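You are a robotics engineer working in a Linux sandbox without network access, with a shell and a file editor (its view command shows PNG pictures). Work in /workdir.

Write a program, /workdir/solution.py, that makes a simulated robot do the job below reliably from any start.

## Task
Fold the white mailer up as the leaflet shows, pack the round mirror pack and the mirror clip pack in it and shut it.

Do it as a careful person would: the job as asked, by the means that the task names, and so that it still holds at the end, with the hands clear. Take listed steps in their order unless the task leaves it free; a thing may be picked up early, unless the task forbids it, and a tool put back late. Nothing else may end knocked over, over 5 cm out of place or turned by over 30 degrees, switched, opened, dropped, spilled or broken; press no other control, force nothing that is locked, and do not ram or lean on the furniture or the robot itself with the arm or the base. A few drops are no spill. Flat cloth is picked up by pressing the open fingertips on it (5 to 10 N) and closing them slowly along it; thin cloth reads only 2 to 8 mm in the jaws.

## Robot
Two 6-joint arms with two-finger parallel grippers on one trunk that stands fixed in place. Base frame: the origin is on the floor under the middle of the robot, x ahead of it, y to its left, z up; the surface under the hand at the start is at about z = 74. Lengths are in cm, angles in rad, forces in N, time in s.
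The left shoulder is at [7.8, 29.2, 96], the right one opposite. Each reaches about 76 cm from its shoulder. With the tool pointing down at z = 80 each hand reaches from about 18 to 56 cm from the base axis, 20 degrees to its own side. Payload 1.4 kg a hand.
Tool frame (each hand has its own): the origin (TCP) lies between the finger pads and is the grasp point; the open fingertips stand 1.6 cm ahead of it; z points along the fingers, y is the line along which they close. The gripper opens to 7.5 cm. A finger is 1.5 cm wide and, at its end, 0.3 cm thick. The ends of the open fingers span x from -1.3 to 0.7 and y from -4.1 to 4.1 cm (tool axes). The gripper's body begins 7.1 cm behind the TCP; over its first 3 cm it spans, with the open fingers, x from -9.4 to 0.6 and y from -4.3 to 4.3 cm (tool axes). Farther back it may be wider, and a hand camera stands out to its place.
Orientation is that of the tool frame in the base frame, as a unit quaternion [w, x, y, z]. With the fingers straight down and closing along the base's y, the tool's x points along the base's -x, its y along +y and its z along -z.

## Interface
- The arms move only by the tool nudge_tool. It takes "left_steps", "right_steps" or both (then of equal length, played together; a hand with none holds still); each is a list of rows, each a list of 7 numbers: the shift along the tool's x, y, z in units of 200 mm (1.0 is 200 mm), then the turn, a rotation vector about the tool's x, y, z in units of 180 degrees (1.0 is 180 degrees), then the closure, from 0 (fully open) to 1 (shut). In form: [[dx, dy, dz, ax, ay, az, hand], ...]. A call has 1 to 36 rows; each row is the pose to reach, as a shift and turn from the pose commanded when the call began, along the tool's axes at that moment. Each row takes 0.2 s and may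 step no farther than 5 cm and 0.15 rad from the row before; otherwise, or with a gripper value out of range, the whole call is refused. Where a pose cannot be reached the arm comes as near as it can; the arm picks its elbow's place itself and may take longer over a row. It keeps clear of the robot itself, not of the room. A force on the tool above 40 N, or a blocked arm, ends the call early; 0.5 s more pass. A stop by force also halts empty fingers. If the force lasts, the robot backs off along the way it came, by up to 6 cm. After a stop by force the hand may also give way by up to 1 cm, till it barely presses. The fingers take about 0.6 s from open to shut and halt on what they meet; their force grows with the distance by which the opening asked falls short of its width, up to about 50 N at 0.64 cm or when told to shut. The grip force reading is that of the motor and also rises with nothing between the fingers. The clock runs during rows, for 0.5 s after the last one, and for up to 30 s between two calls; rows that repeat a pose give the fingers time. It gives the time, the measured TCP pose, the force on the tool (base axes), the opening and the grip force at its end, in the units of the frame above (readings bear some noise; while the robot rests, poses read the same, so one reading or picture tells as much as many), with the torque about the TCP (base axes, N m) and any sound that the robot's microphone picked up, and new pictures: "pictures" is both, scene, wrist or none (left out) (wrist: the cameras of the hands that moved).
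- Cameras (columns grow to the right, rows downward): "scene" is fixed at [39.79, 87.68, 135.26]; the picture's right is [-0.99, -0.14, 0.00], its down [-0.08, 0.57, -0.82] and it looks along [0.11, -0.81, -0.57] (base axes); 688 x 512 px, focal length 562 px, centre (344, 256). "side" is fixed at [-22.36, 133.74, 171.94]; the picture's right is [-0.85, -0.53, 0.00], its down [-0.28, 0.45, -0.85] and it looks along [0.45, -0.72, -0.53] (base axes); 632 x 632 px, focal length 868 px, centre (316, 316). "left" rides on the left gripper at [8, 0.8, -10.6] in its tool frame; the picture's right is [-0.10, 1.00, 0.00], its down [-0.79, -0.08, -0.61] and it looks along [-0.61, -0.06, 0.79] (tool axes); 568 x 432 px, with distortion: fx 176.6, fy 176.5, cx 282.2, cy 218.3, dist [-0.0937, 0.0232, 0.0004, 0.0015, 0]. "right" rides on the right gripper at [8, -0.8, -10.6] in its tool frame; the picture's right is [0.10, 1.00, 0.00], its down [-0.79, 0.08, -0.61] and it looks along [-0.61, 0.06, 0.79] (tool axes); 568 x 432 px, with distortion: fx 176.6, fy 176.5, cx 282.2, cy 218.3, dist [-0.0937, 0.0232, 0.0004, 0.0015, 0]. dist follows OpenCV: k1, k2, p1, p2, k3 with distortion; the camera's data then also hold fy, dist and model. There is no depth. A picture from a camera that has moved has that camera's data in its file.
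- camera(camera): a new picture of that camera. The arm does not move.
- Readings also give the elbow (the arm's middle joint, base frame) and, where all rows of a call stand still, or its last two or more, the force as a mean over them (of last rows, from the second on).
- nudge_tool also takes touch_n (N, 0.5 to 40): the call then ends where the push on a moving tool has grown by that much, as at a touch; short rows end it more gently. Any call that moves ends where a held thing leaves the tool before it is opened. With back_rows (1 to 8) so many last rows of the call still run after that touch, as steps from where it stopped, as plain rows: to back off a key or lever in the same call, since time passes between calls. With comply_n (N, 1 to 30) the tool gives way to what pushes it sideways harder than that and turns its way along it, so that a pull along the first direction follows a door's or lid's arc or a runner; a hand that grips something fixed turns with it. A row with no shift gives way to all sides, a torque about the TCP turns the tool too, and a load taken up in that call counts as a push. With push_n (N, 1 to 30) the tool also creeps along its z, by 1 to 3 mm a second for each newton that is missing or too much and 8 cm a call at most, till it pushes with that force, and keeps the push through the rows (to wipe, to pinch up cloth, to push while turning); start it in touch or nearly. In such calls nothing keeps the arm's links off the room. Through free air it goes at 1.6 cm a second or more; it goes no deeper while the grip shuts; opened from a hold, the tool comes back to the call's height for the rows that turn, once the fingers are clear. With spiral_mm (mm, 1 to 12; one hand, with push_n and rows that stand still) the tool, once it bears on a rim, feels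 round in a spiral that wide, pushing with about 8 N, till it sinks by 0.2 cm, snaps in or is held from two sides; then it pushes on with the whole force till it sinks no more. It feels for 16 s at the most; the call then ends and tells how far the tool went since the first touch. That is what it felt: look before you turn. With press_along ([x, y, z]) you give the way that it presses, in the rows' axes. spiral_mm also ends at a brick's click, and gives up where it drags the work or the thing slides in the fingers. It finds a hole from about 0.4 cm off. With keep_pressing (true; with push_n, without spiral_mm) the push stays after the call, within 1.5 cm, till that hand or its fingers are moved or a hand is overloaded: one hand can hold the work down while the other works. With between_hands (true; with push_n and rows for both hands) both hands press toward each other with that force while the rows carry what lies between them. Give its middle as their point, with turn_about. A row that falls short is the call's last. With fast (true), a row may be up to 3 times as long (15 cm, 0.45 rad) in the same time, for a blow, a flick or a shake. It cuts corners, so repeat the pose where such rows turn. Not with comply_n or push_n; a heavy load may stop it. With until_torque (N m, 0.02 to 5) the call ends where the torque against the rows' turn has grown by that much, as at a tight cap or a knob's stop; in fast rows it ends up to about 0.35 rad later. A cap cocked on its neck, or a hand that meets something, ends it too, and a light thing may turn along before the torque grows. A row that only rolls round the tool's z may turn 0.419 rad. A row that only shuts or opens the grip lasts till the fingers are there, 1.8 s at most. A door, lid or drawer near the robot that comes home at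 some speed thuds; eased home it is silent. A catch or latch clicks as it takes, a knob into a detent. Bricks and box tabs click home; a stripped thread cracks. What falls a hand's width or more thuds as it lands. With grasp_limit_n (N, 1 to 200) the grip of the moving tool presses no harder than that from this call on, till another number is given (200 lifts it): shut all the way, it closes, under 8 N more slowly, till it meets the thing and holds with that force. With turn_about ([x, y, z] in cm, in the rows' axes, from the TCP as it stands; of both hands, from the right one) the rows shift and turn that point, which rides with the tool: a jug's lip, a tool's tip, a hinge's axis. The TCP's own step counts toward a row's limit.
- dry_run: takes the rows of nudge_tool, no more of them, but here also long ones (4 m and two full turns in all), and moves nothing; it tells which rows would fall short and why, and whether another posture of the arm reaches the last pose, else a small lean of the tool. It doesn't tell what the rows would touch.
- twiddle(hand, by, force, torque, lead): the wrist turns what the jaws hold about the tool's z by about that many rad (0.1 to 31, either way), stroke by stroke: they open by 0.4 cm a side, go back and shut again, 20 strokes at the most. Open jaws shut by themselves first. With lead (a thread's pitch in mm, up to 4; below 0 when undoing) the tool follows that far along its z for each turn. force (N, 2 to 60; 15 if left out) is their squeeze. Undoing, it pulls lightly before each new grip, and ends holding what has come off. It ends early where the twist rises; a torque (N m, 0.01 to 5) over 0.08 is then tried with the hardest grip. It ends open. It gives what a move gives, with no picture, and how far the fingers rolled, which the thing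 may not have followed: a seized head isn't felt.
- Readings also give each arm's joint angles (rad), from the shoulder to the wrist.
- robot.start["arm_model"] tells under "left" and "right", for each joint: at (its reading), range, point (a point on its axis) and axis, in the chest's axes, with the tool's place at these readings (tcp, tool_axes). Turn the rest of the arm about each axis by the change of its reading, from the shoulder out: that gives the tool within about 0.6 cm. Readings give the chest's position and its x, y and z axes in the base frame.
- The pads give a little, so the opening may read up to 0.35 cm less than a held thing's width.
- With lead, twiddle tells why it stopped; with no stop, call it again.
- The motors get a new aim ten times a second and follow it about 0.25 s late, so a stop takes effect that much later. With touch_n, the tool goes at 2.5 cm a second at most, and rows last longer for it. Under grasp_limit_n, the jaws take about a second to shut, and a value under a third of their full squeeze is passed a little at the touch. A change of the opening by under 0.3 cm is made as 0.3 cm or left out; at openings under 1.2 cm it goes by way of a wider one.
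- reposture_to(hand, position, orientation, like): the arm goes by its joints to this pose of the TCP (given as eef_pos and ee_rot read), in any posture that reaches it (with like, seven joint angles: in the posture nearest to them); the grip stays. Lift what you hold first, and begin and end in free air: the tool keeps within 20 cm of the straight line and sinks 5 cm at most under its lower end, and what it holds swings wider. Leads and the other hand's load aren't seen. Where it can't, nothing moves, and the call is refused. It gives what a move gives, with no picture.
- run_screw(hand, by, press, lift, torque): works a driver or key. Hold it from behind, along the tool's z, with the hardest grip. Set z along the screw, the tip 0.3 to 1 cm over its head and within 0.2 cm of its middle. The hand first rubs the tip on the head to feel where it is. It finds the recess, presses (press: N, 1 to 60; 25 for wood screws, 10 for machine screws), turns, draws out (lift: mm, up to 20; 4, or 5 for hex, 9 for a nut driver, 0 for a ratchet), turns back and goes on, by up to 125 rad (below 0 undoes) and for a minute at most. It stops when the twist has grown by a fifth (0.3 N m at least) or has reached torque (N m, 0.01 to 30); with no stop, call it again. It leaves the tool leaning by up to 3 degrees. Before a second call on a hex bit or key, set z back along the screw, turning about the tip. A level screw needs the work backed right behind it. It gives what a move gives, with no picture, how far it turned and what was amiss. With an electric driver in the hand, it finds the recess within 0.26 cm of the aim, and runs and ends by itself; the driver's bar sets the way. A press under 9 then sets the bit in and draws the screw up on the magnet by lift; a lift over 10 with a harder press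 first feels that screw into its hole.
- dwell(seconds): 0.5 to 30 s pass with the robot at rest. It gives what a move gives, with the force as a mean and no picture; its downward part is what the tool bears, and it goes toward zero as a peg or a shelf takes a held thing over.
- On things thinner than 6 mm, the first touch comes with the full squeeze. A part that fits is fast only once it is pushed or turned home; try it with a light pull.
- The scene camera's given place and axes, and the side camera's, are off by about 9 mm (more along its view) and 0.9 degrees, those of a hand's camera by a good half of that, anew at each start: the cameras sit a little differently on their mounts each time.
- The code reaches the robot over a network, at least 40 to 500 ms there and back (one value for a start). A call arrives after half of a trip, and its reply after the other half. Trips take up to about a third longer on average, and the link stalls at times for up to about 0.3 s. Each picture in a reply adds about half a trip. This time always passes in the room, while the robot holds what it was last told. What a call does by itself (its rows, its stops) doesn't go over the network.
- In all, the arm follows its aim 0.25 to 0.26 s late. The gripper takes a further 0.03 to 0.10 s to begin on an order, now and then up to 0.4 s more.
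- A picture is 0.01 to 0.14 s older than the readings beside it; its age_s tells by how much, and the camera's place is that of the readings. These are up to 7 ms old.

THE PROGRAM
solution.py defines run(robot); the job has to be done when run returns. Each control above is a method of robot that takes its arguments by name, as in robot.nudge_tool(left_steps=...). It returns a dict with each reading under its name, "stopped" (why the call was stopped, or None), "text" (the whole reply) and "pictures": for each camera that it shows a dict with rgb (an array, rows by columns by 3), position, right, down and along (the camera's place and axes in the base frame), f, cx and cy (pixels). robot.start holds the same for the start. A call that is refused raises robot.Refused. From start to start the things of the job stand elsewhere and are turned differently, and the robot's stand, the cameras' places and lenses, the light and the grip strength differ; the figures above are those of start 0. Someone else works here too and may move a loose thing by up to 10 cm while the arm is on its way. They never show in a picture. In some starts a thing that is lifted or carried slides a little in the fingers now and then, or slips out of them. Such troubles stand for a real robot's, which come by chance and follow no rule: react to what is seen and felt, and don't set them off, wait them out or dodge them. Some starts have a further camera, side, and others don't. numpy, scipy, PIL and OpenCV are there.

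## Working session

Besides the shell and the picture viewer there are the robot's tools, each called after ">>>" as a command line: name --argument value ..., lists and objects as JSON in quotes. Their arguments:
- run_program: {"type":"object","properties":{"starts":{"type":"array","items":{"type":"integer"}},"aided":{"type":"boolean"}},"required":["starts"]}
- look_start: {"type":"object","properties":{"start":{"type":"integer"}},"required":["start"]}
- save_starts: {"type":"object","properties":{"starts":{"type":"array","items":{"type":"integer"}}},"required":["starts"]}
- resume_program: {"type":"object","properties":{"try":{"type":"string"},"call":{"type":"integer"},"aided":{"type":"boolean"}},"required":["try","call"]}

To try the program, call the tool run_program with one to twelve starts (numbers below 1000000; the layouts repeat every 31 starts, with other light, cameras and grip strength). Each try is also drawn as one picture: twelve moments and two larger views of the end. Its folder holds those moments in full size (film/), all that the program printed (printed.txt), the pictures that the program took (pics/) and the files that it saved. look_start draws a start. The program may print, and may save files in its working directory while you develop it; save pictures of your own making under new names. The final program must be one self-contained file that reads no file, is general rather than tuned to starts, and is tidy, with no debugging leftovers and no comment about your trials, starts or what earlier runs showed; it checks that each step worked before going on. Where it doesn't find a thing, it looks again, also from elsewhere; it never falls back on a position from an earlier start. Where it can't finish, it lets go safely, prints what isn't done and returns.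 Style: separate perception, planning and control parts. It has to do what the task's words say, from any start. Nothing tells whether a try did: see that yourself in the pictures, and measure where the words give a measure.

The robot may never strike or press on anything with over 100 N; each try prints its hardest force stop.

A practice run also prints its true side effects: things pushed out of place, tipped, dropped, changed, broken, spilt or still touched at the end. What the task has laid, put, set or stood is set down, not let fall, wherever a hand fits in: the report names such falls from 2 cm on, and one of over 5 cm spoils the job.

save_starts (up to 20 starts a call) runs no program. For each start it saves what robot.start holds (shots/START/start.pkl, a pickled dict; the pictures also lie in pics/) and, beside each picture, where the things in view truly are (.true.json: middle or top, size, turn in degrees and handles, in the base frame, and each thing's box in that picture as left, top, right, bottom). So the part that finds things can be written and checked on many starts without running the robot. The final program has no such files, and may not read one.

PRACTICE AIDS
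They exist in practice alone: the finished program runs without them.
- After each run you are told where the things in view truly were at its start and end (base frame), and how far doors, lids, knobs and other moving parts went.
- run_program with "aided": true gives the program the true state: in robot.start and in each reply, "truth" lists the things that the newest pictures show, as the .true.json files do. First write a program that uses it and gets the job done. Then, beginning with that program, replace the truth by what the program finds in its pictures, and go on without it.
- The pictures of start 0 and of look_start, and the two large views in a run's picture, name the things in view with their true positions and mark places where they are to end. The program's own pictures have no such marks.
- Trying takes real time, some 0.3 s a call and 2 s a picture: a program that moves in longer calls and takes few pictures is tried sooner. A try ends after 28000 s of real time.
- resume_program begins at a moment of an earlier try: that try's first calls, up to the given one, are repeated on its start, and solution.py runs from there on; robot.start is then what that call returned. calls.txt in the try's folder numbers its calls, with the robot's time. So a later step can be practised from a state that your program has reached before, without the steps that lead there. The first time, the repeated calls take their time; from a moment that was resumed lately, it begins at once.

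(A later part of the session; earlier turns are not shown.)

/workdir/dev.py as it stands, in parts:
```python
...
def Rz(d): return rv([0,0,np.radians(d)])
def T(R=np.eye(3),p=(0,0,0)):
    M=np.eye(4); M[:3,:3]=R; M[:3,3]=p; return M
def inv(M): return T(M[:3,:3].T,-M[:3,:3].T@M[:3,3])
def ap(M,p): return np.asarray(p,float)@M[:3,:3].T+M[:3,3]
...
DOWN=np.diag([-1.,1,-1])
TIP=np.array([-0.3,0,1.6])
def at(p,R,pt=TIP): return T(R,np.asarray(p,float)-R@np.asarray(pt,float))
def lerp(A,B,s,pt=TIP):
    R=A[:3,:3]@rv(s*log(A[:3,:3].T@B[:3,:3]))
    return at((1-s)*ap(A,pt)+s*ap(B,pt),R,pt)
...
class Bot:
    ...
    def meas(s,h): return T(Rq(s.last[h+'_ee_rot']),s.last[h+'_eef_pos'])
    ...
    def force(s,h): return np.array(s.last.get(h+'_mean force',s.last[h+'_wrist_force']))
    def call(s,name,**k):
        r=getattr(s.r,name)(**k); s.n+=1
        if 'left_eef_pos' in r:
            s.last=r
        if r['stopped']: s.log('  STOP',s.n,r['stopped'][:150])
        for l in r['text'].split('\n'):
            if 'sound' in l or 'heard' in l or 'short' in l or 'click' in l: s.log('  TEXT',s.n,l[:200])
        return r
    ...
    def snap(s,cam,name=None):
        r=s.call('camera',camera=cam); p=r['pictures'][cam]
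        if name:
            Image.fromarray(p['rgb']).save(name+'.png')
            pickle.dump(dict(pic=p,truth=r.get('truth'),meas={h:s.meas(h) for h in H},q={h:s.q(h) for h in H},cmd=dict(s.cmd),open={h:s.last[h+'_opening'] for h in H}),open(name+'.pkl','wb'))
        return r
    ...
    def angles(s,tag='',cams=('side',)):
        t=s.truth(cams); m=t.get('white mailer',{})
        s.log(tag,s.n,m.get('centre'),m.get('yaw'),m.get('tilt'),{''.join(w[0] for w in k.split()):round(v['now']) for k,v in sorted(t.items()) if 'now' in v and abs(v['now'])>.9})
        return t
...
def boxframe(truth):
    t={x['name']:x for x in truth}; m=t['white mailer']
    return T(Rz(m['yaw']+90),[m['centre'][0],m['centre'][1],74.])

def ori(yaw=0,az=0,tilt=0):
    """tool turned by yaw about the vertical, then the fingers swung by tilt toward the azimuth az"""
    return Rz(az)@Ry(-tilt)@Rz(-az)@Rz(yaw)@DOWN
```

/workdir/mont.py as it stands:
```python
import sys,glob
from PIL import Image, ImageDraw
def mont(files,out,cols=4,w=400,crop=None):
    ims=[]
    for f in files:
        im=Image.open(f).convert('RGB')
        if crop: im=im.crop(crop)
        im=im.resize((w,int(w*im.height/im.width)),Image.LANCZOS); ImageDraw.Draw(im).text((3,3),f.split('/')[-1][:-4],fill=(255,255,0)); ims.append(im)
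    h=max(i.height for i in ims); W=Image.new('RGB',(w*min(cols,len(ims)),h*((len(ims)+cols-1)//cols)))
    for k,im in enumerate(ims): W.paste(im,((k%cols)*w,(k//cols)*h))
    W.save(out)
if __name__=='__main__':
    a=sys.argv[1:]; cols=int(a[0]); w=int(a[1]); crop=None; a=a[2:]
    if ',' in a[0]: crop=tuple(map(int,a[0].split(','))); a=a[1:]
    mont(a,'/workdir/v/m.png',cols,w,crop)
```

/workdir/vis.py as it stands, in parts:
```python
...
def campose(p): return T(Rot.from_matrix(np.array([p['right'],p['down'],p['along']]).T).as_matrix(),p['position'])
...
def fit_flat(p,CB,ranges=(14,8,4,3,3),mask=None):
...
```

View /workdir/v/a.png

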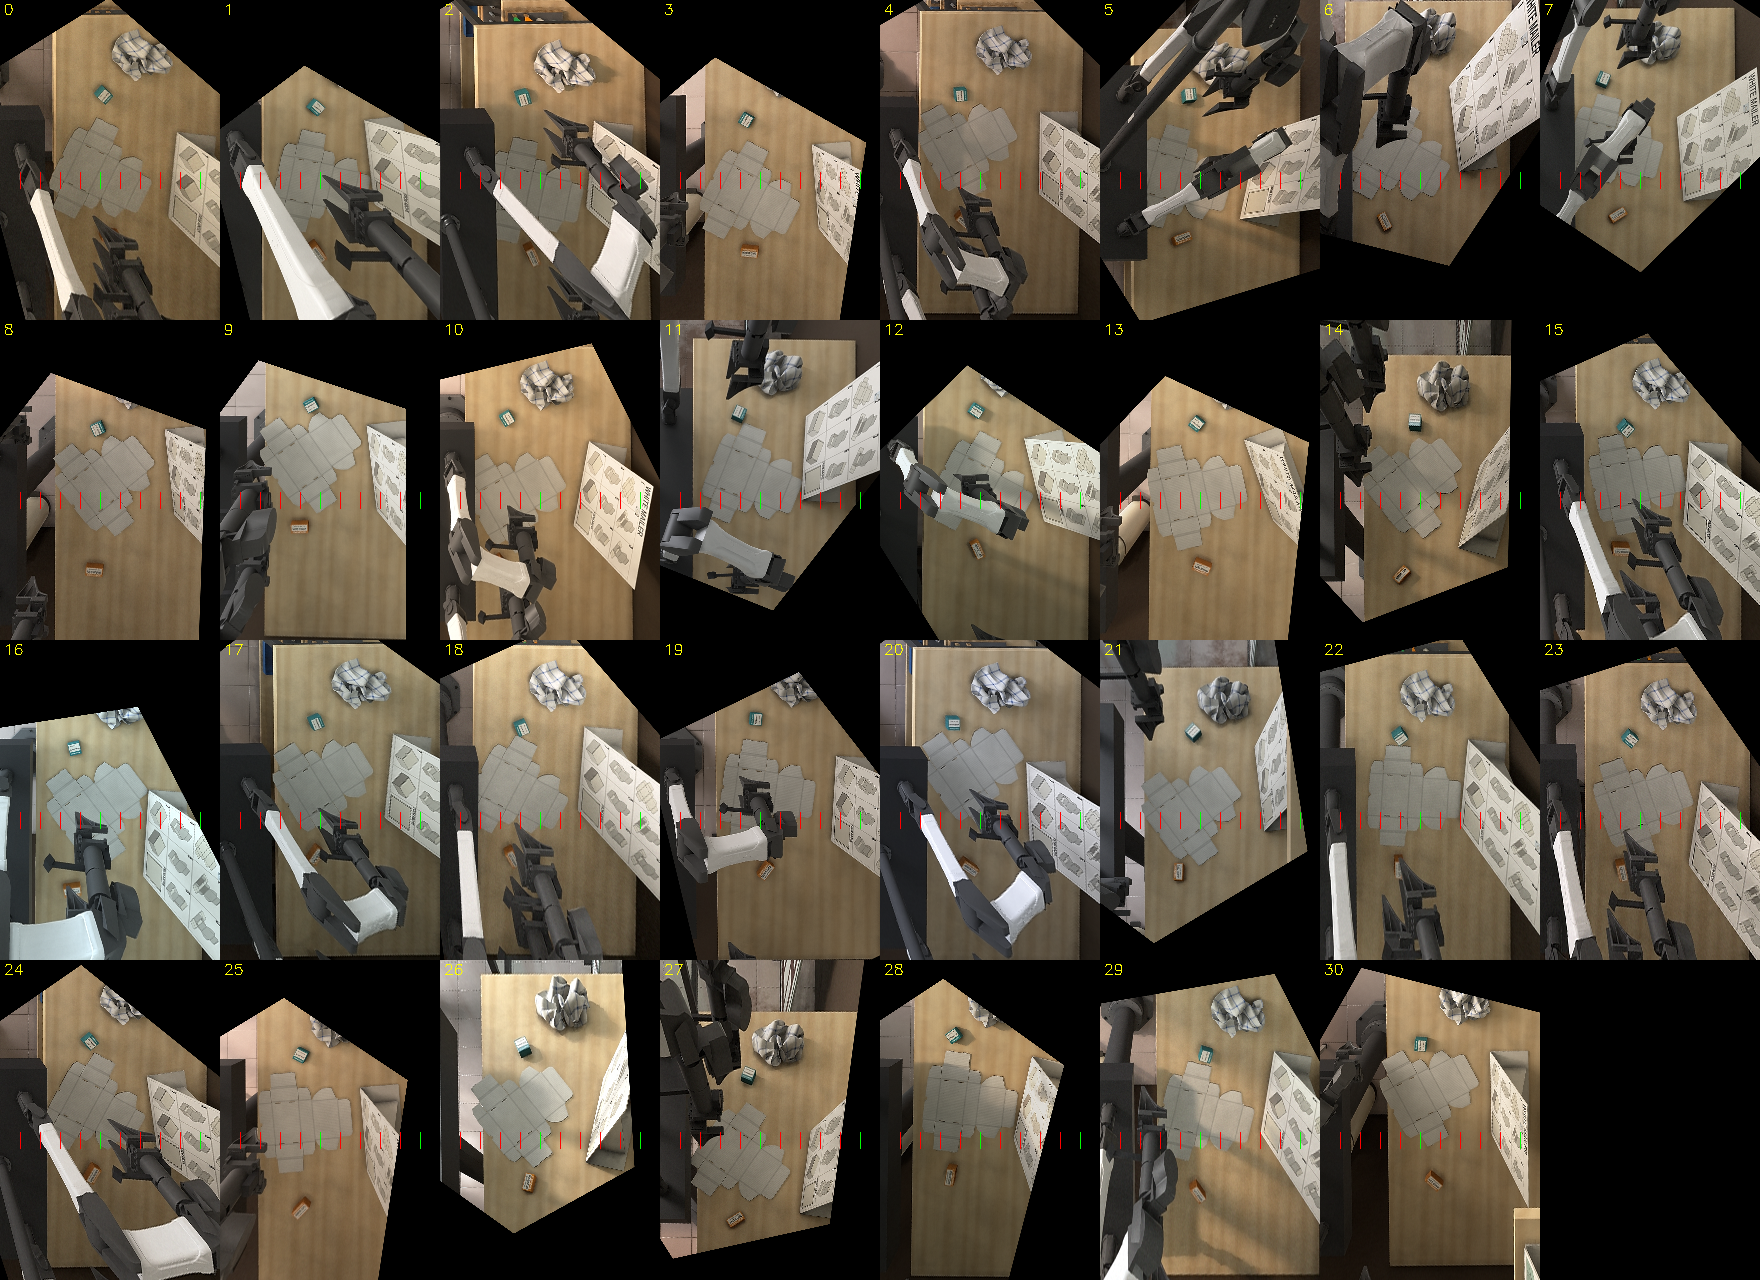

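```bash
cd /workdir
cat > ctl.py <<'EOF'
from vis import *
def rod(a,t):
    K=np.array([[0,-a[2],a[1]],[a[2],0,-a[0]],[-a[1],a[0],0]]); return np.eye(3)+np.sin(t)*K+(1-np.cos(t))*K@K
def rv(v):
    t=np.sqrt(v[0]**2+v[1]**2+v[2]**2); return rod(np.asarray(v)/t,t) if t>1e-12 else np.eye(3)
def log(R): return cv2.Rodrigues(np.ascontiguousarray(R))[0].ravel()
def X6(x): return T(rv(x[:3]),x[3:6])
def cross(a,b): return np.stack([a[...,1]*b[...,2]-a[...,2]*b[...,1],a[...,2]*b[...,0]-a[...,0]*b[...,2],a[...,0]*b[...,1]-a[...,1]*b[...,0]],-1)
KP=np.array([80,80,80,10,10,10.])
SIG=np.r_[[.03]*6,[.008]*3,[.4]*3,[.002,.004,.004,.15,.15,.15],.002,.002,.008,.003]
class Arm:
    def __init__(s,m,chest):
        k=[0,1,3,4,5,6]
        s.q0=np.array(m['at'])[k]; s.rng=np.array(m['range'])[k]; s.pt=np.array(m['point'])[k]+chest
        s.ax=np.array(m['axis'])[k]; s.ax/=np.linalg.norm(s.ax,axis=1)[:,None]
        s.M=T(Rot.from_matrix(np.array(m['tool_axes']).T).as_matrix(),np.array(m['tcp'])+chest)
        s.x=np.zeros(22); s.mount=None
    def chain(s,q):
        R=np.eye(3); p=np.zeros(3); P=np.empty((6,3)); A=np.empty((6,3))
        for i in range(6):
            P[i]=R@s.pt[i]+p; A[i]=R@s.ax[i]; R=R@rod(s.ax[i],q[i]-s.q0[i]); p=P[i]-R@s.pt[i]
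        return T(R,p)@s.M,P,A
    def grav(s,q):
        M,P,A=s.chain(q); C=np.array([(P[2]+P[1])/2,(P[2]+P[3])/2,P[4],ap(M,[-4.4,0,-11])]); m=np.array([1.2,1.2,.8,1.])
        return np.array([(m[f:]*.0981)@(cross(C[f:]-P[j],np.array([0,0,-1.]))@A[j]) for j,f in ((1,0),(2,1),(3,2),(4,3))])
    def true(s,q,x=None,full=False,g=None):
        x=s.x if x is None else x; d=x[:6].copy(); d[1:5]+=x[18:22]*(s.grav(q) if g is None else g)
        M,P,A=s.chain(q+d); M=X6(x[12:18])@M
        return (M,P,A) if full else M
    def cam(s,q,x=None,g=None):
        x=s.x if x is None else x; return s.true(q,x,g=g)@s.mount@X6(x[6:12])
    def ik(s,G,q,true=True,n=30):
        q=np.array(q,float); W=np.array([1,1,1,20,20,20.])
        for _ in range(n):
            M,P,A=s.true(q,full=True) if true else s.chain(q); e=np.r_[G[:3,3]-M[:3,3],log(G[:3,:3]@M[:3,:3].T)]*W
            if np.abs(e).max()<.004: break
            J=np.vstack([cross(A,M[:3,3]-P).T,A.T])*W[:,None]; d=np.linalg.solve(J.T@J+.5*np.eye(6),J.T@e); d*=min(1,.4/np.abs(d).max())
            q=np.clip(q+d,s.rng[:,0]+.04*true,s.rng[:,1]-.04*true)
        return q,float(np.linalg.norm(e))
    def lag(s,q):
        M,P,A=s.chain(q); r=np.linalg.norm((P[3]-P[1])[:2])/100; r2=np.linalg.norm((P[3]-P[2])[:2])/100
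        return np.array([.006,.008+.04*r,.003+.06*r2,.012,.012,.011])
    def give(s,q,F,pt=TIP):
        M,P,A=s.chain(q); return cross(A,ap(M,pt)-P)@F/100/KP
class Bot2(Bot):
    def __init__(s,robot,state=None):
        s.r=robot; s.last=robot.start; s.f=open('log.txt','w'); s.n=0; s.hist=[]; s.dry=True
        if state is None:
            s.kin={h:Arm(robot.start['arm_model'][h],np.array(robot.start['chest position'])) for h in H}
            s.cmd={h:s.meas(h) for h in H}; s.grip={h:0. for h in H}; s.mem={'goal':{h:s.meas(h) for h in H},'F':{h:np.zeros(3) for h in H}}
            for h in H: s.kin[h].mount=inv(s.meas(h))@campose(robot.start['pictures'][h])
        else:
            s.kin,s.cmd,s.grip,s.mem,s.n=pickle.load(open(state,'rb'))
        s.B=s.mem.get('B',np.eye(4))
    def mark(s,name): s.mem['B']=s.B; Bot.mark(s,name)
    def q(s,h): return s.kin[h].ik(s.meas(h),Bot.q(s,h),true=False)[0]
    def pose(s,h): return s.kin[h].true(s.q(h))
    def tip(s,h,pt=TIP): return ap(inv(s.B)@s.pose(h),pt)
    def go(s,left=None,right=None,step=3,turn=.1,hold=1,fresh=False,**kw):
        """waypoints: dict(p=,R=,g=,F=,pt=) in the box frame"""
        way={}
        for h,w in zip(H,(left,right)):
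            if w is None: continue
            o=[(s.pose(h) if fresh else s.mem['goal'][h],s.grip[h],s.mem['F'][h])]
            for x in (w if isinstance(w,list) else [w]):
                M,g,F=o[-1]; L=inv(s.B)@M; pt=x.get('pt',TIP)
                o.append((s.B@at(x.get('p',ap(L,pt))+np.array(x.get('d',[0,0,0.])),x.get('R',L[:3,:3]),pt),x.get('g',g),s.B[:3,:3]@x.get('F',np.zeros(3))))
            way[h]=o
        n=max(len(w) for w in way.values())
        for w in way.values(): w+=[w[-1]]*(n-len(w))
        pts={h:[] for h in way}
        for i in range(1,n):
            m=1
            for w in way.values():
                A,B=w[i-1][0],w[i][0]
                m=max(m,np.linalg.norm(A[:3,3]-B[:3,3])/step,np.linalg.norm(log(A[:3,:3].T@B[:3,:3]))/turn,np.linalg.norm(w[i][2]-w[i-1][2])/(2*step))
            m=int(np.ceil(m-1e-6))
            for h,w in way.items():
                for j in range(1,m+1): u=j/m; pts[h].append((lerp(w[i-1][0],w[i][0],u),w[i-1][1]+(w[i][1]-w[i-1][1])*u,w[i-1][2]+(w[i][2]-w[i-1][2])*u))
        rows={}
        for h in pts:
            K=s.kin[h]; q=s.q(h); ql=K.ik(way[h][0][0],q)[0]; gl=K.give(ql,way[h][0][2]); d=s.mem.setdefault('dir',{}).get(h,np.zeros(6)); rows[h]=[]
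            for M,g,F in pts[h]:
                q,e=K.ik(M,ql)
                if e>.1: s.log('UNREACHABLE',h,ap(inv(s.B)@M,TIP),q,e); raise RuntimeError('unreachable')
                gv=K.give(q,F); dq=q-ql+.1*(gv-gl); d=np.where(np.abs(dq)>.0006,np.sign(dq),d); ql=q; gl=gv
                rows[h].append((K.chain(np.clip(q+d*K.lag(q)+gv,K.rng[:,0]+.01,K.rng[:,1]-.01))[0],g))
            s.mem['dir'][h]=d
        out={h:[] for h in rows}
        for i in range(len(next(iter(rows.values())))):
            pv={h:rows[h][i-1][0] if i else s.cmd[h] for h in rows}
            m=int(np.ceil(max(max(np.linalg.norm(pv[h][:3,3]-rows[h][i][0][:3,3])/4.9,np.linalg.norm(log(pv[h][:3,:3].T@rows[h][i][0][:3,:3]))/.145,.1) for h in rows)))
            for h in rows: out[h]+=[(lerp(pv[h],rows[h][i][0],j/m,np.zeros(3)),rows[h][i][1]) for j in range(1,m+1)]
        for h in out: out[h]+=[out[h][-1]]*hold
        N=len(next(iter(out.values())))
        for a in range(0,N,36):
            k={}
            for h in out:
                I=inv(s.cmd[h]); k[h+'_steps']=[[*map(float,(I@M)[:3,3]/20),*map(float,log((I@M)[:3,:3])/np.pi),float(np.clip(g,0,1))] for M,g in out[h][a:a+36]]
            if s.dry and 'fall short' in s.call('dry_run',**k)['text']: raise RuntimeError('short')
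            r=s.call('nudge_tool',**k,**kw)
            for h in out: s.cmd[h],s.grip[h]=out[h][min(a+35,N-1)]
            if r['stopped']: raise RuntimeError('stopped')
        for h in out: s.mem['goal'][h]=pts[h][-1][0]; s.mem['F'][h]=pts[h][-1][2]
        return r
    def state(s,h,tag=''):
        I=inv(s.B); G=s.mem['goal'][h]; M=s.pose(h)
        s.log(tag,s.n,h[0],'goal',ap(I@G,TIP),'err',ap(I@M,TIP)-ap(I@G,TIP),'rot',np.degrees(I[:3,:3]@log(M[:3,:3]@G[:3,:3].T)).round(1),'F',(I[:3,:3]@s.force(h)).round(1),'open',s.last[h+'_opening'])
    def calibrate(s,B):
        mask=np.zeros((432,568),np.uint8); mask[185:,150:420]=1; s.B=B; D=[]
        for h,sg in (('left',1),('right',-1)):
            o='right' if h=='left' else 'left'; s.B=T(p=[0,0,74])
            s.go(**{o:dict(p=[28,-sg*36,16],R=DOWN)}); s.B=B
            for p,yaw,az,tilt in [([0,8,13],0,0,0),([0,8,12],-70,-60,15),([3,0,7],-45,-45,30),([-4,2,7],30,-60,15),([5,14,7],50,0,20),([-2,16,7],-30,0,0),([-6,12,9],-90,-90,25),([8,6,9],0,-20,25)]:
                try: s.go(**{h:dict(p=np.array(p)*[1,sg,1],R=ori(sg*yaw,sg*az,tilt))})
                except RuntimeError: continue
                s.state(h); pic=s.call('camera',camera=h)['pictures'][h]; q=s.q(h)
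                CB,ok,res,sc=fit_flat(pic,inv(s.kin[h].cam(q))@B,ranges=(25,14,8,4,3,3),mask=mask)
                if (np.abs(res)<1).sum()>70: D.append((h,q,inv(CB),s.kin[h].grav(q)))
        def res(x):
            o=[]; Bx=B@T(Rz(x[46]),[x[44],x[45],0])
            for h,q,BC,g in D:
                E=inv(s.kin[h].cam(q,x[:22] if h=='left' else x[22:44],g))@Bx@BC; o.append(np.r_[E[:3,3]/.08,log(E[:3,:3])/.005])
            return np.r_[np.ravel(o),x[:44]/np.r_[SIG,SIG],x[44:]/[.05,.05,.3]]
        f=least_squares(res,np.zeros(47),loss='soft_l1',x_scale=np.r_[SIG,SIG,1,1,1]); s.kin['left'].x=f.x[:22]; s.kin['right'].x=f.x[22:44]
        s.B=B@T(Rz(f.x[46]),[f.x[44],f.x[45],0]); s.log('calib',len(D),np.abs(f.fun[:6*len(D)]).mean(),f.x[44:],f.x[6:12],f.x[28:34])
        for h in H: s.mem['goal'][h]=s.pose(h)
W=dict
EOF
cat > solution.py <<'EOF'
import sys; sys.path.insert(0,'/workdir')
from ctl import *
def run(robot):
    b=Bot2(robot); b.calibrate(boxframe(robot.start['truth']))
    b.go(right=W(p=[0,-7,8],R=ori(30,60,15),g=1),left=W(p=[-9.5,17.8,8],R=ori(90,-90,10),g=1))
    b.mark('m0')
    b.go(right=W(p=[0,-7,1]),left=W(p=[-9.5,17.8,1])); b.state('left'); b.state('right')
    b.go(right=W(p=[0,-7,.3],F=[0,0,-3]),left=W(p=[-9.5,17.8,0],F=[0,0,-3]),step=.5); b.state('left'); b.state('right')
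    b.go(right=W(F=[0,0,-12]),left=W(F=[0,-4,-3])); b.state('left'); b.state('right')
    b.snap('left','l0')
    k=1
    for y,z,F in [(17.3,0,[0,-4,-1]),(17.3,.5,[0,-4,0]),(17,1.5,[0,-3,0]),(15,2.5,0),(13,3,0),(11.5,3,0),(13,3,0),(16,3,0),(10,3,0),(9,3,0),(13,3,0),(16,3,0),(7,3,0),(16,3,0)]:
        b.go(left=W(p=[-9.5,y,z],F=np.zeros(3)+F),step=.7); b.state('left'); b.angles(cams=('left',)); 
        if k in (3,6,8,10,13,14): b.snap('left',f's{k}')
        k+=1
    b.call('dwell',seconds=10); b.angles(cams=('left',))
EOF
```

```text
(no output)
```

>>> run_program --starts '[5]' --aided true

```text
start 5: the program crashed; ended at 69 s after 57 calls; force stops 0; side effects: none; picture: runs/007_start5/film.png
truly, at the start (base frame, cm): white mailer middle [32.1, -0.8, 74.1], turned -106.0 degrees; round mirror pack middle [43.4, 37.7, 75.0], turned -84.0 degrees; white mailer inside top [32.5, -0.9, 74.3], turned -106.0 degrees; mirror clip pack middle [39.8, -31.7, 75.0], turned -160.0 degrees; white mailer right outer wall middle [28.2, -14.5, 74.1], turned to 0.0 degrees (shut 90.0, open 0.0); white mailer right wall top middle [27.1, -18.0, 74.1], turned to 0.0 degrees (shut 90.0, open 0.0); white mailer right back ear middle [37.8, -16.5, 74.1], turned to 0.0 degrees (shut 90.0, open 0.0); white mailer right inner wall middle [26.1, -21.5, 74.1], turned to 0.0 degrees (shut 90.0, open 0.0); white mailer right front ear middle [18.9, -11.1, 74.1], turned to -0.0 degrees (shut 90.0, open 0.0); white mailer back wall middle [41.7, -3.6, 74.1], turned to -0.0 degrees (shut 90.0, open 0.0); white mailer front wall middle [22.5, 1.9, 74.1], turned to 0.0 degrees (shut 90.0, open 0.0); white mailer left front ear middle [26.3, 14.9, 74.1],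 turned to -0.0 degrees (shut 90.0, open 0.0); white mailer right lid wing middle [47.9, -18.1, 74.1], turned to 0.0 degrees (shut 90.0, open 0.0); white mailer left outer wall middle [36.0, 12.8, 74.1], turned to 0.0 degrees (shut 90.0, open 0.0); white mailer left wall top middle [37.0, 16.4, 74.1], turned to 0.0 degrees (shut 90.0, open 0.0); white mailer left inner wall middle [38.0, 19.9, 74.1], turned to 0.0 degrees (shut 90.0, open 0.0)
truly, at the end (base frame, cm): white mailer middle [32.1, -0.8, 74.1], turned -106.0 degrees; round mirror pack middle [43.4, 37.7, 75.0], turned -84.0 degrees; white mailer inside top [32.5, -0.9, 74.3], turned -106.0 degrees; mirror clip pack middle [39.8, -31.7, 75.0], turned -160.0 degrees; white mailer left front ear middle [26.3, 14.9, 74.1], turned to -0.0 degrees (shut 90.0, open 0.0); white mailer right outer wall middle [28.2, -14.5, 74.1], turned to 0.0 degrees (shut 90.0, open 0.0); white mailer left wall top middle [37.0, 16.4, 74.1], turned to 0.0 degrees (shut 90.0, open 0.0); white mailer right wall top middle [27.1, -18.0, 74.1], turned to 0.0 degrees (shut 90.0, open 0.0); white mailer left outer wall middle [36.0, 12.8, 74.1], turned to 0.0 degrees (shut 90.0, open 0.0); white mailer left inner wall middle [38.0, 19.9, 74.1], turned to 0.0 degrees (shut 90.0, open 0.0); white mailer right front ear middle [18.9, -11.1, 74.1], turned to -0.0 degrees (shut 90.0, open 0.0); white mailer right back ear middle [37.8, -16.5, 74.1], turned to 0.0 degrees (shut 90.0, open 0.0); white mailer front wall middle [22.5, 1.9, 74.1], turned to 0.0 degrees (shut 90.0, open 0.0); white mailer back wall middle [41.7, -3.6, 74.1], turned to -0.0 degrees (shut 90.0, open 0.0); white mailer right inner wall middle [26.1, -21.5,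 74.1], turned to 0.0 degrees (shut 90.0, open 0.0); white mailer left back ear middle [45.3, 9.4, 74.1], turned to 0.0 degrees (shut 90.0, open 0.0)
truly, parts that move: white mailer right outer wall turns from 90 (shut) to 0 (open) degrees: 0 at the start, 0 to 0 on the way, 0 at the end; white mailer right wall top turns from 90 (shut) to 0 (open) degrees: 0 at the start, 0 to 0 on the way, 0 at the end; white mailer right back ear turns from 90 (shut) to 0 (open) degrees: 0 at the start, 0 to 0 on the way, 0 at the end; white mailer right inner wall turns from 90 (shut) to 0 (open) degrees: 0 at the start, 0 to 0 on the way, 0 at the end; white mailer right front ear turns from 90 (shut) to 0 (open) degrees: -0 at the start, -0 to -0 on the way, -0 at the end; white mailer back wall turns from 90 (shut) to 0 (open) degrees: -0 at the start, -0 to -0 on the way, -0 at the end; white mailer front wall turns from 90 (shut) to 0 (open) degrees: 0 at the start, 0 to 0 on the way, 0 at the end; white mailer left front ear turns from 90 (shut) to 0 (open) degrees: -0 at the start, -0 to -0 on the way, -0 at the end
Traceback (most recent call last):
  File "solution.py", line 8, in run
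    b.go(right=W(p=[0,-7,.3],F=[0,0,-3]),left=W(p=[-9.5,17.8,0],F=[0,0,-3]),step=.5); b.state('left'); b.state('right')
    ~~~~^^^^^^^^^^^^^^^^^^^^^^^^^^^^^^^^^^^^^^^^^^^^^^^^^^^^^^^^^^^^^^^^^^^^^^^^^^^^
  File "/workdir/ctl.py", line 100, in go
    if s.dry and 'fall short' in s.call('dry_run',**k)['text']: raise RuntimeError('short')
                                                                ^^^^^^^^^^^^^^^^^^^^^^^^^^^
RuntimeError: short
```

```bash
cd /workdir; cat runs/007_start5/log.txt | cut -c1-200; python3 mont.py 2 688 runs/007_start5/film/1[01]*.png
```

```text
 4 l goal [-0.  8. 13.] err [-0.18  0.19 -0.29] rot [0.1 0.4 0.3] F [-5.9  2.9 -1. ] open 7.5
 7 l goal [-0.  8. 12.] err [-0.17  0.2  -0.25] rot [0.4 0.4 0.6] F [ 5.4 -3.7  0.3] open 7.5
 10 l goal [ 3. -0.  7.] err [-0.43  0.24 -0.33] rot [ 0.3  0.8 -0.3] F [0.1 0.9 2.2] open 7.5
 13 l goal [-4.  2.  7.] err [-0.14  0.1  -0.22] rot [ 0.4  0.1 -0.2] F [ 5.4 -2.9 -1.7] open 7.5
 16 l goal [ 5. 14.  7.] err [-0.38 -0.04 -0.08] rot [-0.1  0.7  0.2] F [-5.1  1.5  0.9] open 7.5
 19 l goal [-2. 16.  7.] err [-0.27 -0.01 -0.29] rot [-0.1  0.5  0.2] F [0.6 0.6 1.3] open 7.5
 22 l goal [-6. 12.  9.] err [-0.06  0.11 -0.16] rot [0.4 0.5 0.5] F [ 4.2 -1.7 -1.2] open 7.5
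 25 l goal [8. 6. 9.] err [-0.06  0.08 -0.21] rot [-0.1 -0.  -0.4] F [-6.3  2.7  0. ] open 7.5
 30 r goal [-0. -8. 13.] err [-0.35  0.17 -0.06] rot [0.3 0.9 0.5] F [-3.3 -5.  -0.7] open 7.5
 33 r goal [ 0. -8. 12.] err [-0.18 -0.23 -0.15] rot [-0.2  0.3 -0.5] F [3.5 4.5 0.6] open 7.5
 36 r goal [ 3. -0.  7.] err [-0.03 -0.38 -0.17] rot [-0.6  0.2  0.4] F [-1.9 -4.6  0.7] open 7.5
 39 r goal [-4. -2.  7.] err [-0.02 -0.2  -0.22] rot [-0.4 -0.2  0.5] F [ 2.   3.8 -1.3] open 7.5
 42 r goal [  5. -14.   7.] err [-0.28 -0.12 -0.17] rot [-0.1  0.2  0.4] F [ 1.6  3.9 -0.3] open 7.5
 45 r goal [ -2. -16.   7.] err [-0.07 -0.1  -0.04] rot [-0.1  0.3 -0.6] F [-2.2 -3.4  0.5] open 7.5
 48 r goal [ -6. -12.   9.] err [ 0.03 -0.16 -0.12] rot [-0.4  0.1 -0.4] F [3.3 3.  0. ] open 7.5
 51 r goal [ 8. -6.  9.] err [-0.13 -0.01 -0.1 ] rot [-0.   0.2  0.6] F [-4.1 -3.7 -0.2] open 7.5
calib 15 0.7743552022013923 [-0.01 -0.01 -0.06] [ 0.01  0.    0.   -0.51 -0.32 -0.27] [ 0.    0.   -0.    0.23 -0.34  0.41]
MARK m0 call 54
  TEXT 56 right hand out of reach, approached as far as the arm can: row 3 (row 3: the arm would meet the robot's body; short by 0.3 cm and 0.0 rad)
 56 l goal [-9.5 17.8  1. ] err [-0.84 -0.29 -0.09] rot [-0.3  2.1 -0. ] F [0.3 1.  1.6] open 0.0
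 56 r goal [ 0. -7.  1.] err [-0.53 -0.61  0.03] rot [-1.6  1.   0.4] F [0.6 1.1 2.2] open 0.0
  TEXT 57 right hand would fall short: row 1, 2, 3, 4 (row 1: the arm would meet the robot's body; short by 0.4 cm and 0.017 rad; no clear posture reaches the last pose from here; it does with the too
```

View /workdir/v/m.png

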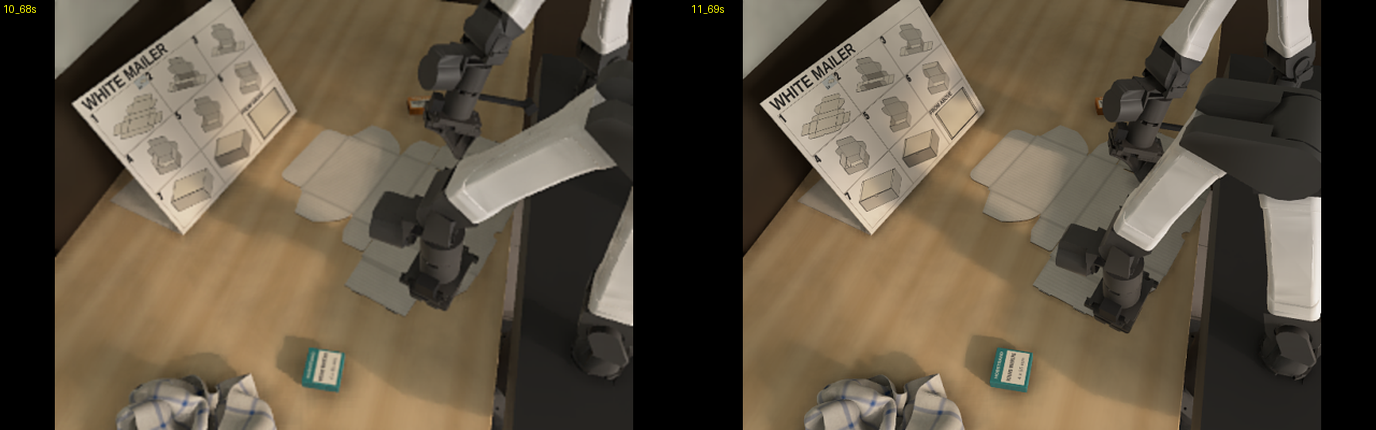

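```bash
cd /workdir; cat > solution.py <<'EOF'
import sys,re; sys.path.insert(0,'/workdir')
from ctl import *
def rows(b,h,Ms):
    I=inv(b.cmd[h]); return [[*map(float,(I@M)[:3,3]/20),*map(float,log((I@M)[:3,:3])/np.pi),1.] for M in Ms]
def first(t):
    m=re.search(r'fall short: row (\d+).*?\(row \d+: ([a-z\' 0-9]*)',t); return (int(m.group(1)),m.group(2)) if m else (None,'')
def run(robot):
    b=Bot2(robot); b.B=T(p=[0,0,74])
    b.go(right=W(p=[30,-36,16],R=DOWN,g=1),left=W(p=[38,14,10],R=DOWN,g=1))
    import time; t0=time.time()
    for yaw,tilt in ((0,0),(0,30),(-90,0),(-45,0),(-120,0)):
        o=[]
        for z in (0,3,6,9,12,15):
            xs=np.arange(38,3,-1.); n,why=first(b.call('dry_run',left_steps=rows(b,'left',[b.B@at([x,8,z],ori(yaw,0,tilt)) for x in xs]))['text'])
            o.append((z,float(xs[n-1]) if n else None,why[-8:]))
        b.log('R body',yaw,tilt,o)
    for yl,yr,tl in ((0,0,0),(-90,90,0),(90,-90,0),(-90,90,15),(-90,90,30),(0,0,15),(0,0,30),(-45,45,15),(60,-60,15),(60,-60,30)):
        o=[]
        for x,dx in ((32,0),(40,0),(36,6)):
            ys=np.arange(17,-.6,-.5)
            try: n,why=first(b.call('dry_run',left_steps=rows(b,'left',[b.B@at([x+dx,y,3],ori(yl,-90,tl)) for y in ys]),right_steps=rows(b,'right',[b.B@at([x-dx,-y,3],ori(yr,90,tl)) for y in ys]))['text'])
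            except robot.Refused as e: b.log(e); continue
            o.append((x,dx,float(ys[n-1]*2) if n else None,why[-9:]))
        b.log('R arms',yl,yr,tl,o)
    b.log('R',time.time()-t0)
EOF
```

```text
(no output)
```

>>> run_program --starts '[30]'

```text
start 30: the program ran to its end; ended at 13 s after 62 calls; force stops 0; side effects: none; picture: runs/008_start30/film.png
truly, at the start (base frame, cm): white mailer middle [46.3, 18.4, 74.1], turned -63.0 degrees; round mirror pack middle [49.8, 46.9, 75.0], turned 85.0 degrees; white mailer inside top [46.7, 18.6, 74.3], turned -63.0 degrees; mirror clip pack middle [55.6, -23.0, 75.0], turned 138.0 degrees; white mailer left inner wall middle [36.4, 37.5, 74.1], turned to 0.0 degrees (shut 90.0, open 0.0); white mailer left wall top middle [38.1, 34.3, 74.1], turned to 0.0 degrees (shut 90.0, open 0.0); white mailer left outer wall middle [39.8, 31.0, 74.1], turned to 0.0 degrees (shut 90.0, open 0.0); white mailer left front ear middle [31.4, 25.8, 74.1], turned to -0.0 degrees (shut 90.0, open 0.0); white mailer left back ear middle [48.9, 34.9, 74.1], turned to 0.0 degrees (shut 90.0, open 0.0); white mailer left lid wing middle [58.4, 38.4, 74.1], turned to 0.0 degrees (shut 90.0, open 0.0)
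truly, at the end (base frame, cm): white mailer middle [46.3, 18.4, 74.1], turned -63.0 degrees; round mirror pack middle [49.8, 46.9, 75.0], turned 85.0 degrees; white mailer inside top [46.7, 18.6, 74.3], turned -63.0 degrees; mirror clip pack middle [55.6, -23.0, 75.0], turned 138.0 degrees; white mailer front wall middle [37.5, 13.8, 74.1], turned to 0.0 degrees (shut 90.0, open 0.0); white mailer left front ear middle [31.4, 25.8, 74.1], turned to -0.0 degrees (shut 90.0, open 0.0); white mailer right front ear middle [43.8, 1.9, 74.1], turned to -0.0 degrees (shut 90.0, open 0.0); white mailer left outer wall middle [39.8, 31.0, 74.1], turned to 0.0 degrees (shut 90.0, open 0.0); white mailer right outer wall middle [52.9, 5.8, 74.1], turned to 0.0 degrees (shut 90.0, open 0.0); white mailer back wall middle [55.2, 23.0, 74.1], turned to -0.0 degrees (shut 90.0, open 0.0); white mailer left wall top middle [38.1, 34.3, 74.1], turned to 0.0 degrees (shut 90.0, open 0.0); white mailer right wall top middle [54.6, 2.5, 74.1], turned to 0.0 degrees (shut 90.0, open 0.0); white mailer left inner wall middle [36.4, 37.5, 74.1], turned to 0.0 degrees (shut 90.0, open 0.0); white mailer left back ear middle [48.9, 34.9, 74.1], turned to 0.0 degrees (shut 90.0, open 0.0); white mailer right inner wall middle [56.3, -0.7, 74.1], turned to 0.0 degrees (shut 90.0, open 0.0); white mailer right back ear middle [61.3, 11.0, 74.1], turned to 0.0 degrees (shut 90.0, open 0.0)
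truly, parts that move: white mailer left inner wall turns from 90 (shut) to 0 (open) degrees: 0 at the start, 0 to 0 on the way, 0 at the end; white mailer left wall top turns from 90 (shut) to 0 (open) degrees: 0 at the start, 0 to 0 on the way, 0 at the end; white mailer left outer wall turns from 90 (shut) to 0 (open) degrees: 0 at the start, 0 to 0 on the way, 0 at the end; white mailer left front ear turns from 90 (shut) to 0 (open) degrees: -0 at the start, -0 to -0 on the way, -0 at the end; white mailer left back ear turns from 90 (shut) to 0 (open) degrees: 0 at the start, 0 to 0 on the way, 0 at the end; white mailer left lid wing turns from 90 (shut) to 0 (open) degrees: 0 at the start, 0 to 0 on the way, 0 at the end; white mailer front wall turns from 90 (shut) to 0 (open) degrees: 0 at the start, 0 to 0 on the way, 0 at the end; white mailer right front ear turns from 90 (shut) to 0 (open) degrees: -0 at the start, -0 to -0 on the way, -0 at the end
```

```bash
cd /workdir; grep -v TEXT runs/008*/log.txt
```

```text
R body 0 0 [(0, 17.0, "t's body"), (3, 17.0, "t's body"), (6, 17.0, "t's body"), (9, 17.0, "t's body"), (12, None, ''), (15, None, '')]
R body 0 30 [(0, 32.0, "t's body"), (3, 32.0, "t's body"), (6, 30.0, "t's body"), (9, 18.0, "t's body"), (12, 17.0, "t's body"), (15, 7.0, "t's body")]
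R body -90 0 [(0, 20.0, "t's body"), (3, 20.0, "t's body"), (6, 18.0, "t's body"), (9, 16.0, "t's body"), (12, None, ''), (15, None, '')]
R body -45 0 [(0, 19.0, "t's body"), (3, 19.0, "t's body"), (6, 18.0, "t's body"), (9, 17.0, "t's body"), (12, None, ''), (15, None, '')]
R body -120 0 [(0, 24.0, "t's body"), (3, 24.0, "t's body"), (6, 20.0, "t's body"), (9, 18.0, "t's body"), (12, 4.0, "t's body"), (15, 4.0, "t's body")]
R arms 0 0 0 [(32, 0, None, ''), (40, 0, None, ''), (36, 6, None, '')]
R arms -90 90 0 [(32, 0, None, ''), (40, 0, 23.0, 'other arm'), (36, 6, None, '')]
R arms 90 -90 0 [(32, 0, 23.0, ' its end '), (40, 0, 14.0, ' its end '), (36, 6, 12.0, ' its end ')]
R arms -90 90 15 [(32, 0, None, ''), (40, 0, None, ''), (36, 6, None, '')]
R arms -90 90 30 [(32, 0, None, ''), (40, 0, None, ''), (36, 6, None, '')]
R arms 0 0 15 [(32, 0, None, ''), (40, 0, None, ''), (36, 6, None, '')]
R arms 0 0 30 [(32, 0, None, ''), (40, 0, None, ''), (36, 6, None, '')]
R arms -45 45 15 [(32, 0, None, ''), (40, 0, None, ''), (36, 6, 3.0, 'other arm')]
R arms 60 -60 15 [(32, 0, None, ''), (40, 0, None, ''), (36, 6, None, '')]
R arms 60 -60 30 [(32, 0, None, ''), (40, 0, None, ''), (36, 6, None, '')]
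R 12.719407796859741
```

```bash
cd /workdir
cat >> ctl.py <<'EOF'
def reframe(b,Bn,hands=H):
    b.B=Bn
def drag(b,Bn,pl=(0,8),pr=(0,-8),F=5):
    b.go(left=W(p=[*pl,8],R=ori(-30,-45,10),g=1),right=W(p=[*pr,8],R=ori(30,45,10),g=1))
    b.go(left=W(p=[*pl,1]),right=W(p=[*pr,1]))
    b.go(left=W(p=[*pl,.3],F=[0,0,-F]),right=W(p=[*pr,.3],F=[0,0,-F]),step=.7)
    D=inv(b.B)@Bn
    b.go(left=W(p=ap(D,[*pl,.3]),R=D[:3,:3]@ori(-30,-45,10),F=[0,0,-F]),right=W(p=ap(D,[*pr,.3]),R=D[:3,:3]@ori(30,45,10),F=[0,0,-F]),step=.7); b.state('left'); b.state('right')
    b.go(left=W(d=[0,0,2]),right=W(d=[0,0,2]),step=1)
    b.B=Bn; b.go(left=W(p=[0,9,10]),right=W(p=[0,-9,10])); locate(b)
def locate(b):
    mask=np.zeros((432,568),np.uint8); mask[185:,150:420]=1; o=[]
    for h in H:
        pic=b.call('camera',camera=h)['pictures'][h]; C=b.kin[h].cam(b.q(h))
        CB,ok,res,sc=fit_flat(pic,inv(C)@b.B,ranges=(30,14,8,4,3,3),mask=mask); D=inv(b.B)@C@CB; o.append([D[0,3],D[1,3],np.degrees(np.arctan2(D[1,0],D[0,0]))])
    b.log('locate',np.array(o).ravel()); x,y,a=np.mean(o,0); b.B=b.B@T(Rz(a),[x,y,0]); b.log(' B',b.B[:2,3],np.degrees(np.arctan2(b.B[1,0],b.B[0,0])))
EOF
cat > solution.py <<'EOF'
import sys; sys.path.insert(0,'/workdir')
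from ctl import *
def run(robot):
    b=Bot2(robot); b.calibrate(boxframe(robot.start['truth']))
    drag(b,T(p=[37,0,74])); b.angles()
    b.mark('m0')
    b.go(right=W(p=[0,-7,8],R=ori(30,60,10),g=1),left=W(p=[-9.5,17.8,8],R=ori(90,-90,10),g=1))
    b.go(right=W(p=[0,-7,1]),left=W(p=[-9.5,17.8,1])); b.state('left'); b.state('right')
    b.go(right=W(p=[0,-7,.3],F=[0,0,-3]),left=W(p=[-9.5,17.8,0],F=[0,0,-3]),step=.5); b.state('left'); b.state('right')
    b.go(right=W(F=[0,0,-12]),left=W(F=[0,-4,-3])); b.state('left'); b.state('right')
    b.snap('left','l0')
    k=1
    for y,z,F in [(17.3,0,[0,-4,-1]),(17.3,.5,[0,-4,0]),(17,1.5,[0,-3,0]),(15,2.5,0),(13,3,0),(11.5,3,0),(13,3,0),(16,3,0),(10,3,0),(9,3,0),(13,3,0),(16,3,0),(7,3,0),(16,3,0)]:
        b.go(left=W(p=[-9.5,y,z],F=np.zeros(3)+F),step=.7); b.state('left'); b.angles(cams=('left',)); 
        if k in (3,6,8,10,13,14): b.snap('left',f's{k}')
        k+=1
    b.call('dwell',seconds=10); b.angles(cams=('left',))
EOF
```

```text
(no output)
```

>>> run_program --starts '[1]' --aided true

```text
start 1: the program ran to its end; ended at 123 s after 126 calls; force stops 0; side effects: mailer is still touched; picture: runs/009_start1/film.png
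truly, at the start (base frame, cm): white mailer middle [41.9, 0.4, 74.1], turned -102.0 degrees; round mirror pack middle [47.3, 37.3, 75.0], turned 138.0 degrees; white mailer inside top [42.3, 0.3, 74.3], turned -102.0 degrees; mirror clip pack middle [47.7, -33.3, 75.0], turned -54.0 degrees; white mailer right front ear middle [29.4, -10.8, 74.1], turned to -0.0 degrees (shut 90.0, open 0.0); white mailer left front ear middle [35.0, 15.6, 74.1], turned to -0.0 degrees (shut 90.0, open 0.0); white mailer right outer wall middle [38.9, -13.5, 74.1], turned to 0.0 degrees (shut 90.0, open 0.0); white mailer right wall top middle [38.1, -17.1, 74.1], turned to 0.0 degrees (shut 90.0, open 0.0); white mailer left wall top middle [45.6, 17.9, 74.1], turned to 0.0 degrees (shut 90.0, open 0.0); white mailer left outer wall middle [44.8, 14.3, 74.1], turned to 0.0 degrees (shut 90.0, open 0.0); white mailer right inner wall middle [37.4, -20.7, 74.1], turned to 0.0 degrees (shut 90.0, open 0.0); white mailer left inner wall middle [46.3, 21.4, 74.1], turned to 0.0 degrees (shut 90.0, open 0.0); white mailer front wall middle [32.1, 2.4, 74.1], turned to 0.0 degrees (shut 90.0, open 0.0); white mailer right back ear middle [48.7, -14.9, 74.1], turned to 0.0 degrees (shut 90.0, open 0.0); white mailer left back ear middle [54.3, 11.5, 74.1], turned to 0.0 degrees (shut 90.0, open 0.0); white mailer back wall middle [51.7, -1.7, 74.1], turned to -0.0 degrees (shut 90.0, open 0.0)
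truly, at the end (base frame, cm): white mailer middle [40.3, 0.4, 74.1], turned -100.0 degrees; round mirror pack middle [47.3, 37.3, 75.0], turned 138.0 degrees; white mailer inside top [40.7, 0.3, 74.3], turned -100.0 degrees; mirror clip pack middle [47.7, -33.3, 75.0], turned -54.0 degrees; white mailer left front ear middle [32.9, 15.3, 74.2], turned to 0.0 degrees (shut 90.0, open 0.0); white mailer right outer wall middle [37.9, -13.6, 74.1], turned to 0.0 degrees (shut 90.0, open 0.0); white mailer right wall top middle [37.3, -17.3, 74.2], turned to -0.0 degrees (shut 90.0, open 0.0); white mailer left wall top middle [43.4, 18.0, 74.2], turned to 0.0 degrees (shut 90.0, open 0.0); white mailer left outer wall middle [42.7, 14.4, 74.1], turned to -0.0 degrees (shut 90.0, open 0.0); white mailer right front ear middle [28.3, -11.3, 74.2], turned to 0.0 degrees (shut 90.0, open 0.0); white mailer left inner wall middle [44.0, 21.6, 74.2], turned to -0.0 degrees (shut 90.0, open 0.0); white mailer front wall middle [30.5, 2.1, 74.2], turned to 0.1 degrees (shut 90.0, open 0.0); white mailer right back ear middle [47.8, -14.6, 74.1], turned to 0.0 degrees (shut 90.0, open 0.0); white mailer back wall middle [50.2, -1.3, 74.1], turned to 0.0 degrees (shut 90.0, open 0.0); white mailer right inner wall middle [36.7, -20.8, 74.2], turned to -0.0 degrees (shut 90.0, open 0.0); white mailer left back ear middle [52.3, 12.0, 74.2], turned to 0.0 degrees (shut 90.0, open 0.0)
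truly, parts that move: white mailer right front ear turns from 90 (shut) to 0 (open) degrees: -0 at the start, -0 to -0 on the way, 0 at the end; white mailer left front ear turns from 90 (shut) to 0 (open) degrees: -0 at the start, -0 to -0 on the way, 0 at the end; white mailer right outer wall turns from 90 (shut) to 0 (open) degrees: 0 at the start, 0 to 0 on the way, 0 at the end; white mailer right wall top turns from 90 (shut) to 0 (open) degrees: 0 at the start, 0 to 0 on the way, -0 at the end; white mailer left wall top turns from 90 (shut) to 0 (open) degrees: 0 at the start, 0 to 0 on the way, 0 at the end; white mailer left outer wall turns from 90 (shut) to 0 (open) degrees: 0 at the start, 0 to 0 on the way, -0 at the end; white mailer right inner wall turns from 90 (shut) to 0 (open) degrees: 0 at the start, 0 to 0 on the way, -0 at the end; white mailer left inner wall turns from 90 (shut) to 0 (open) degrees: 0 at the start, 0 to 0 on the way, -0 at the end
```

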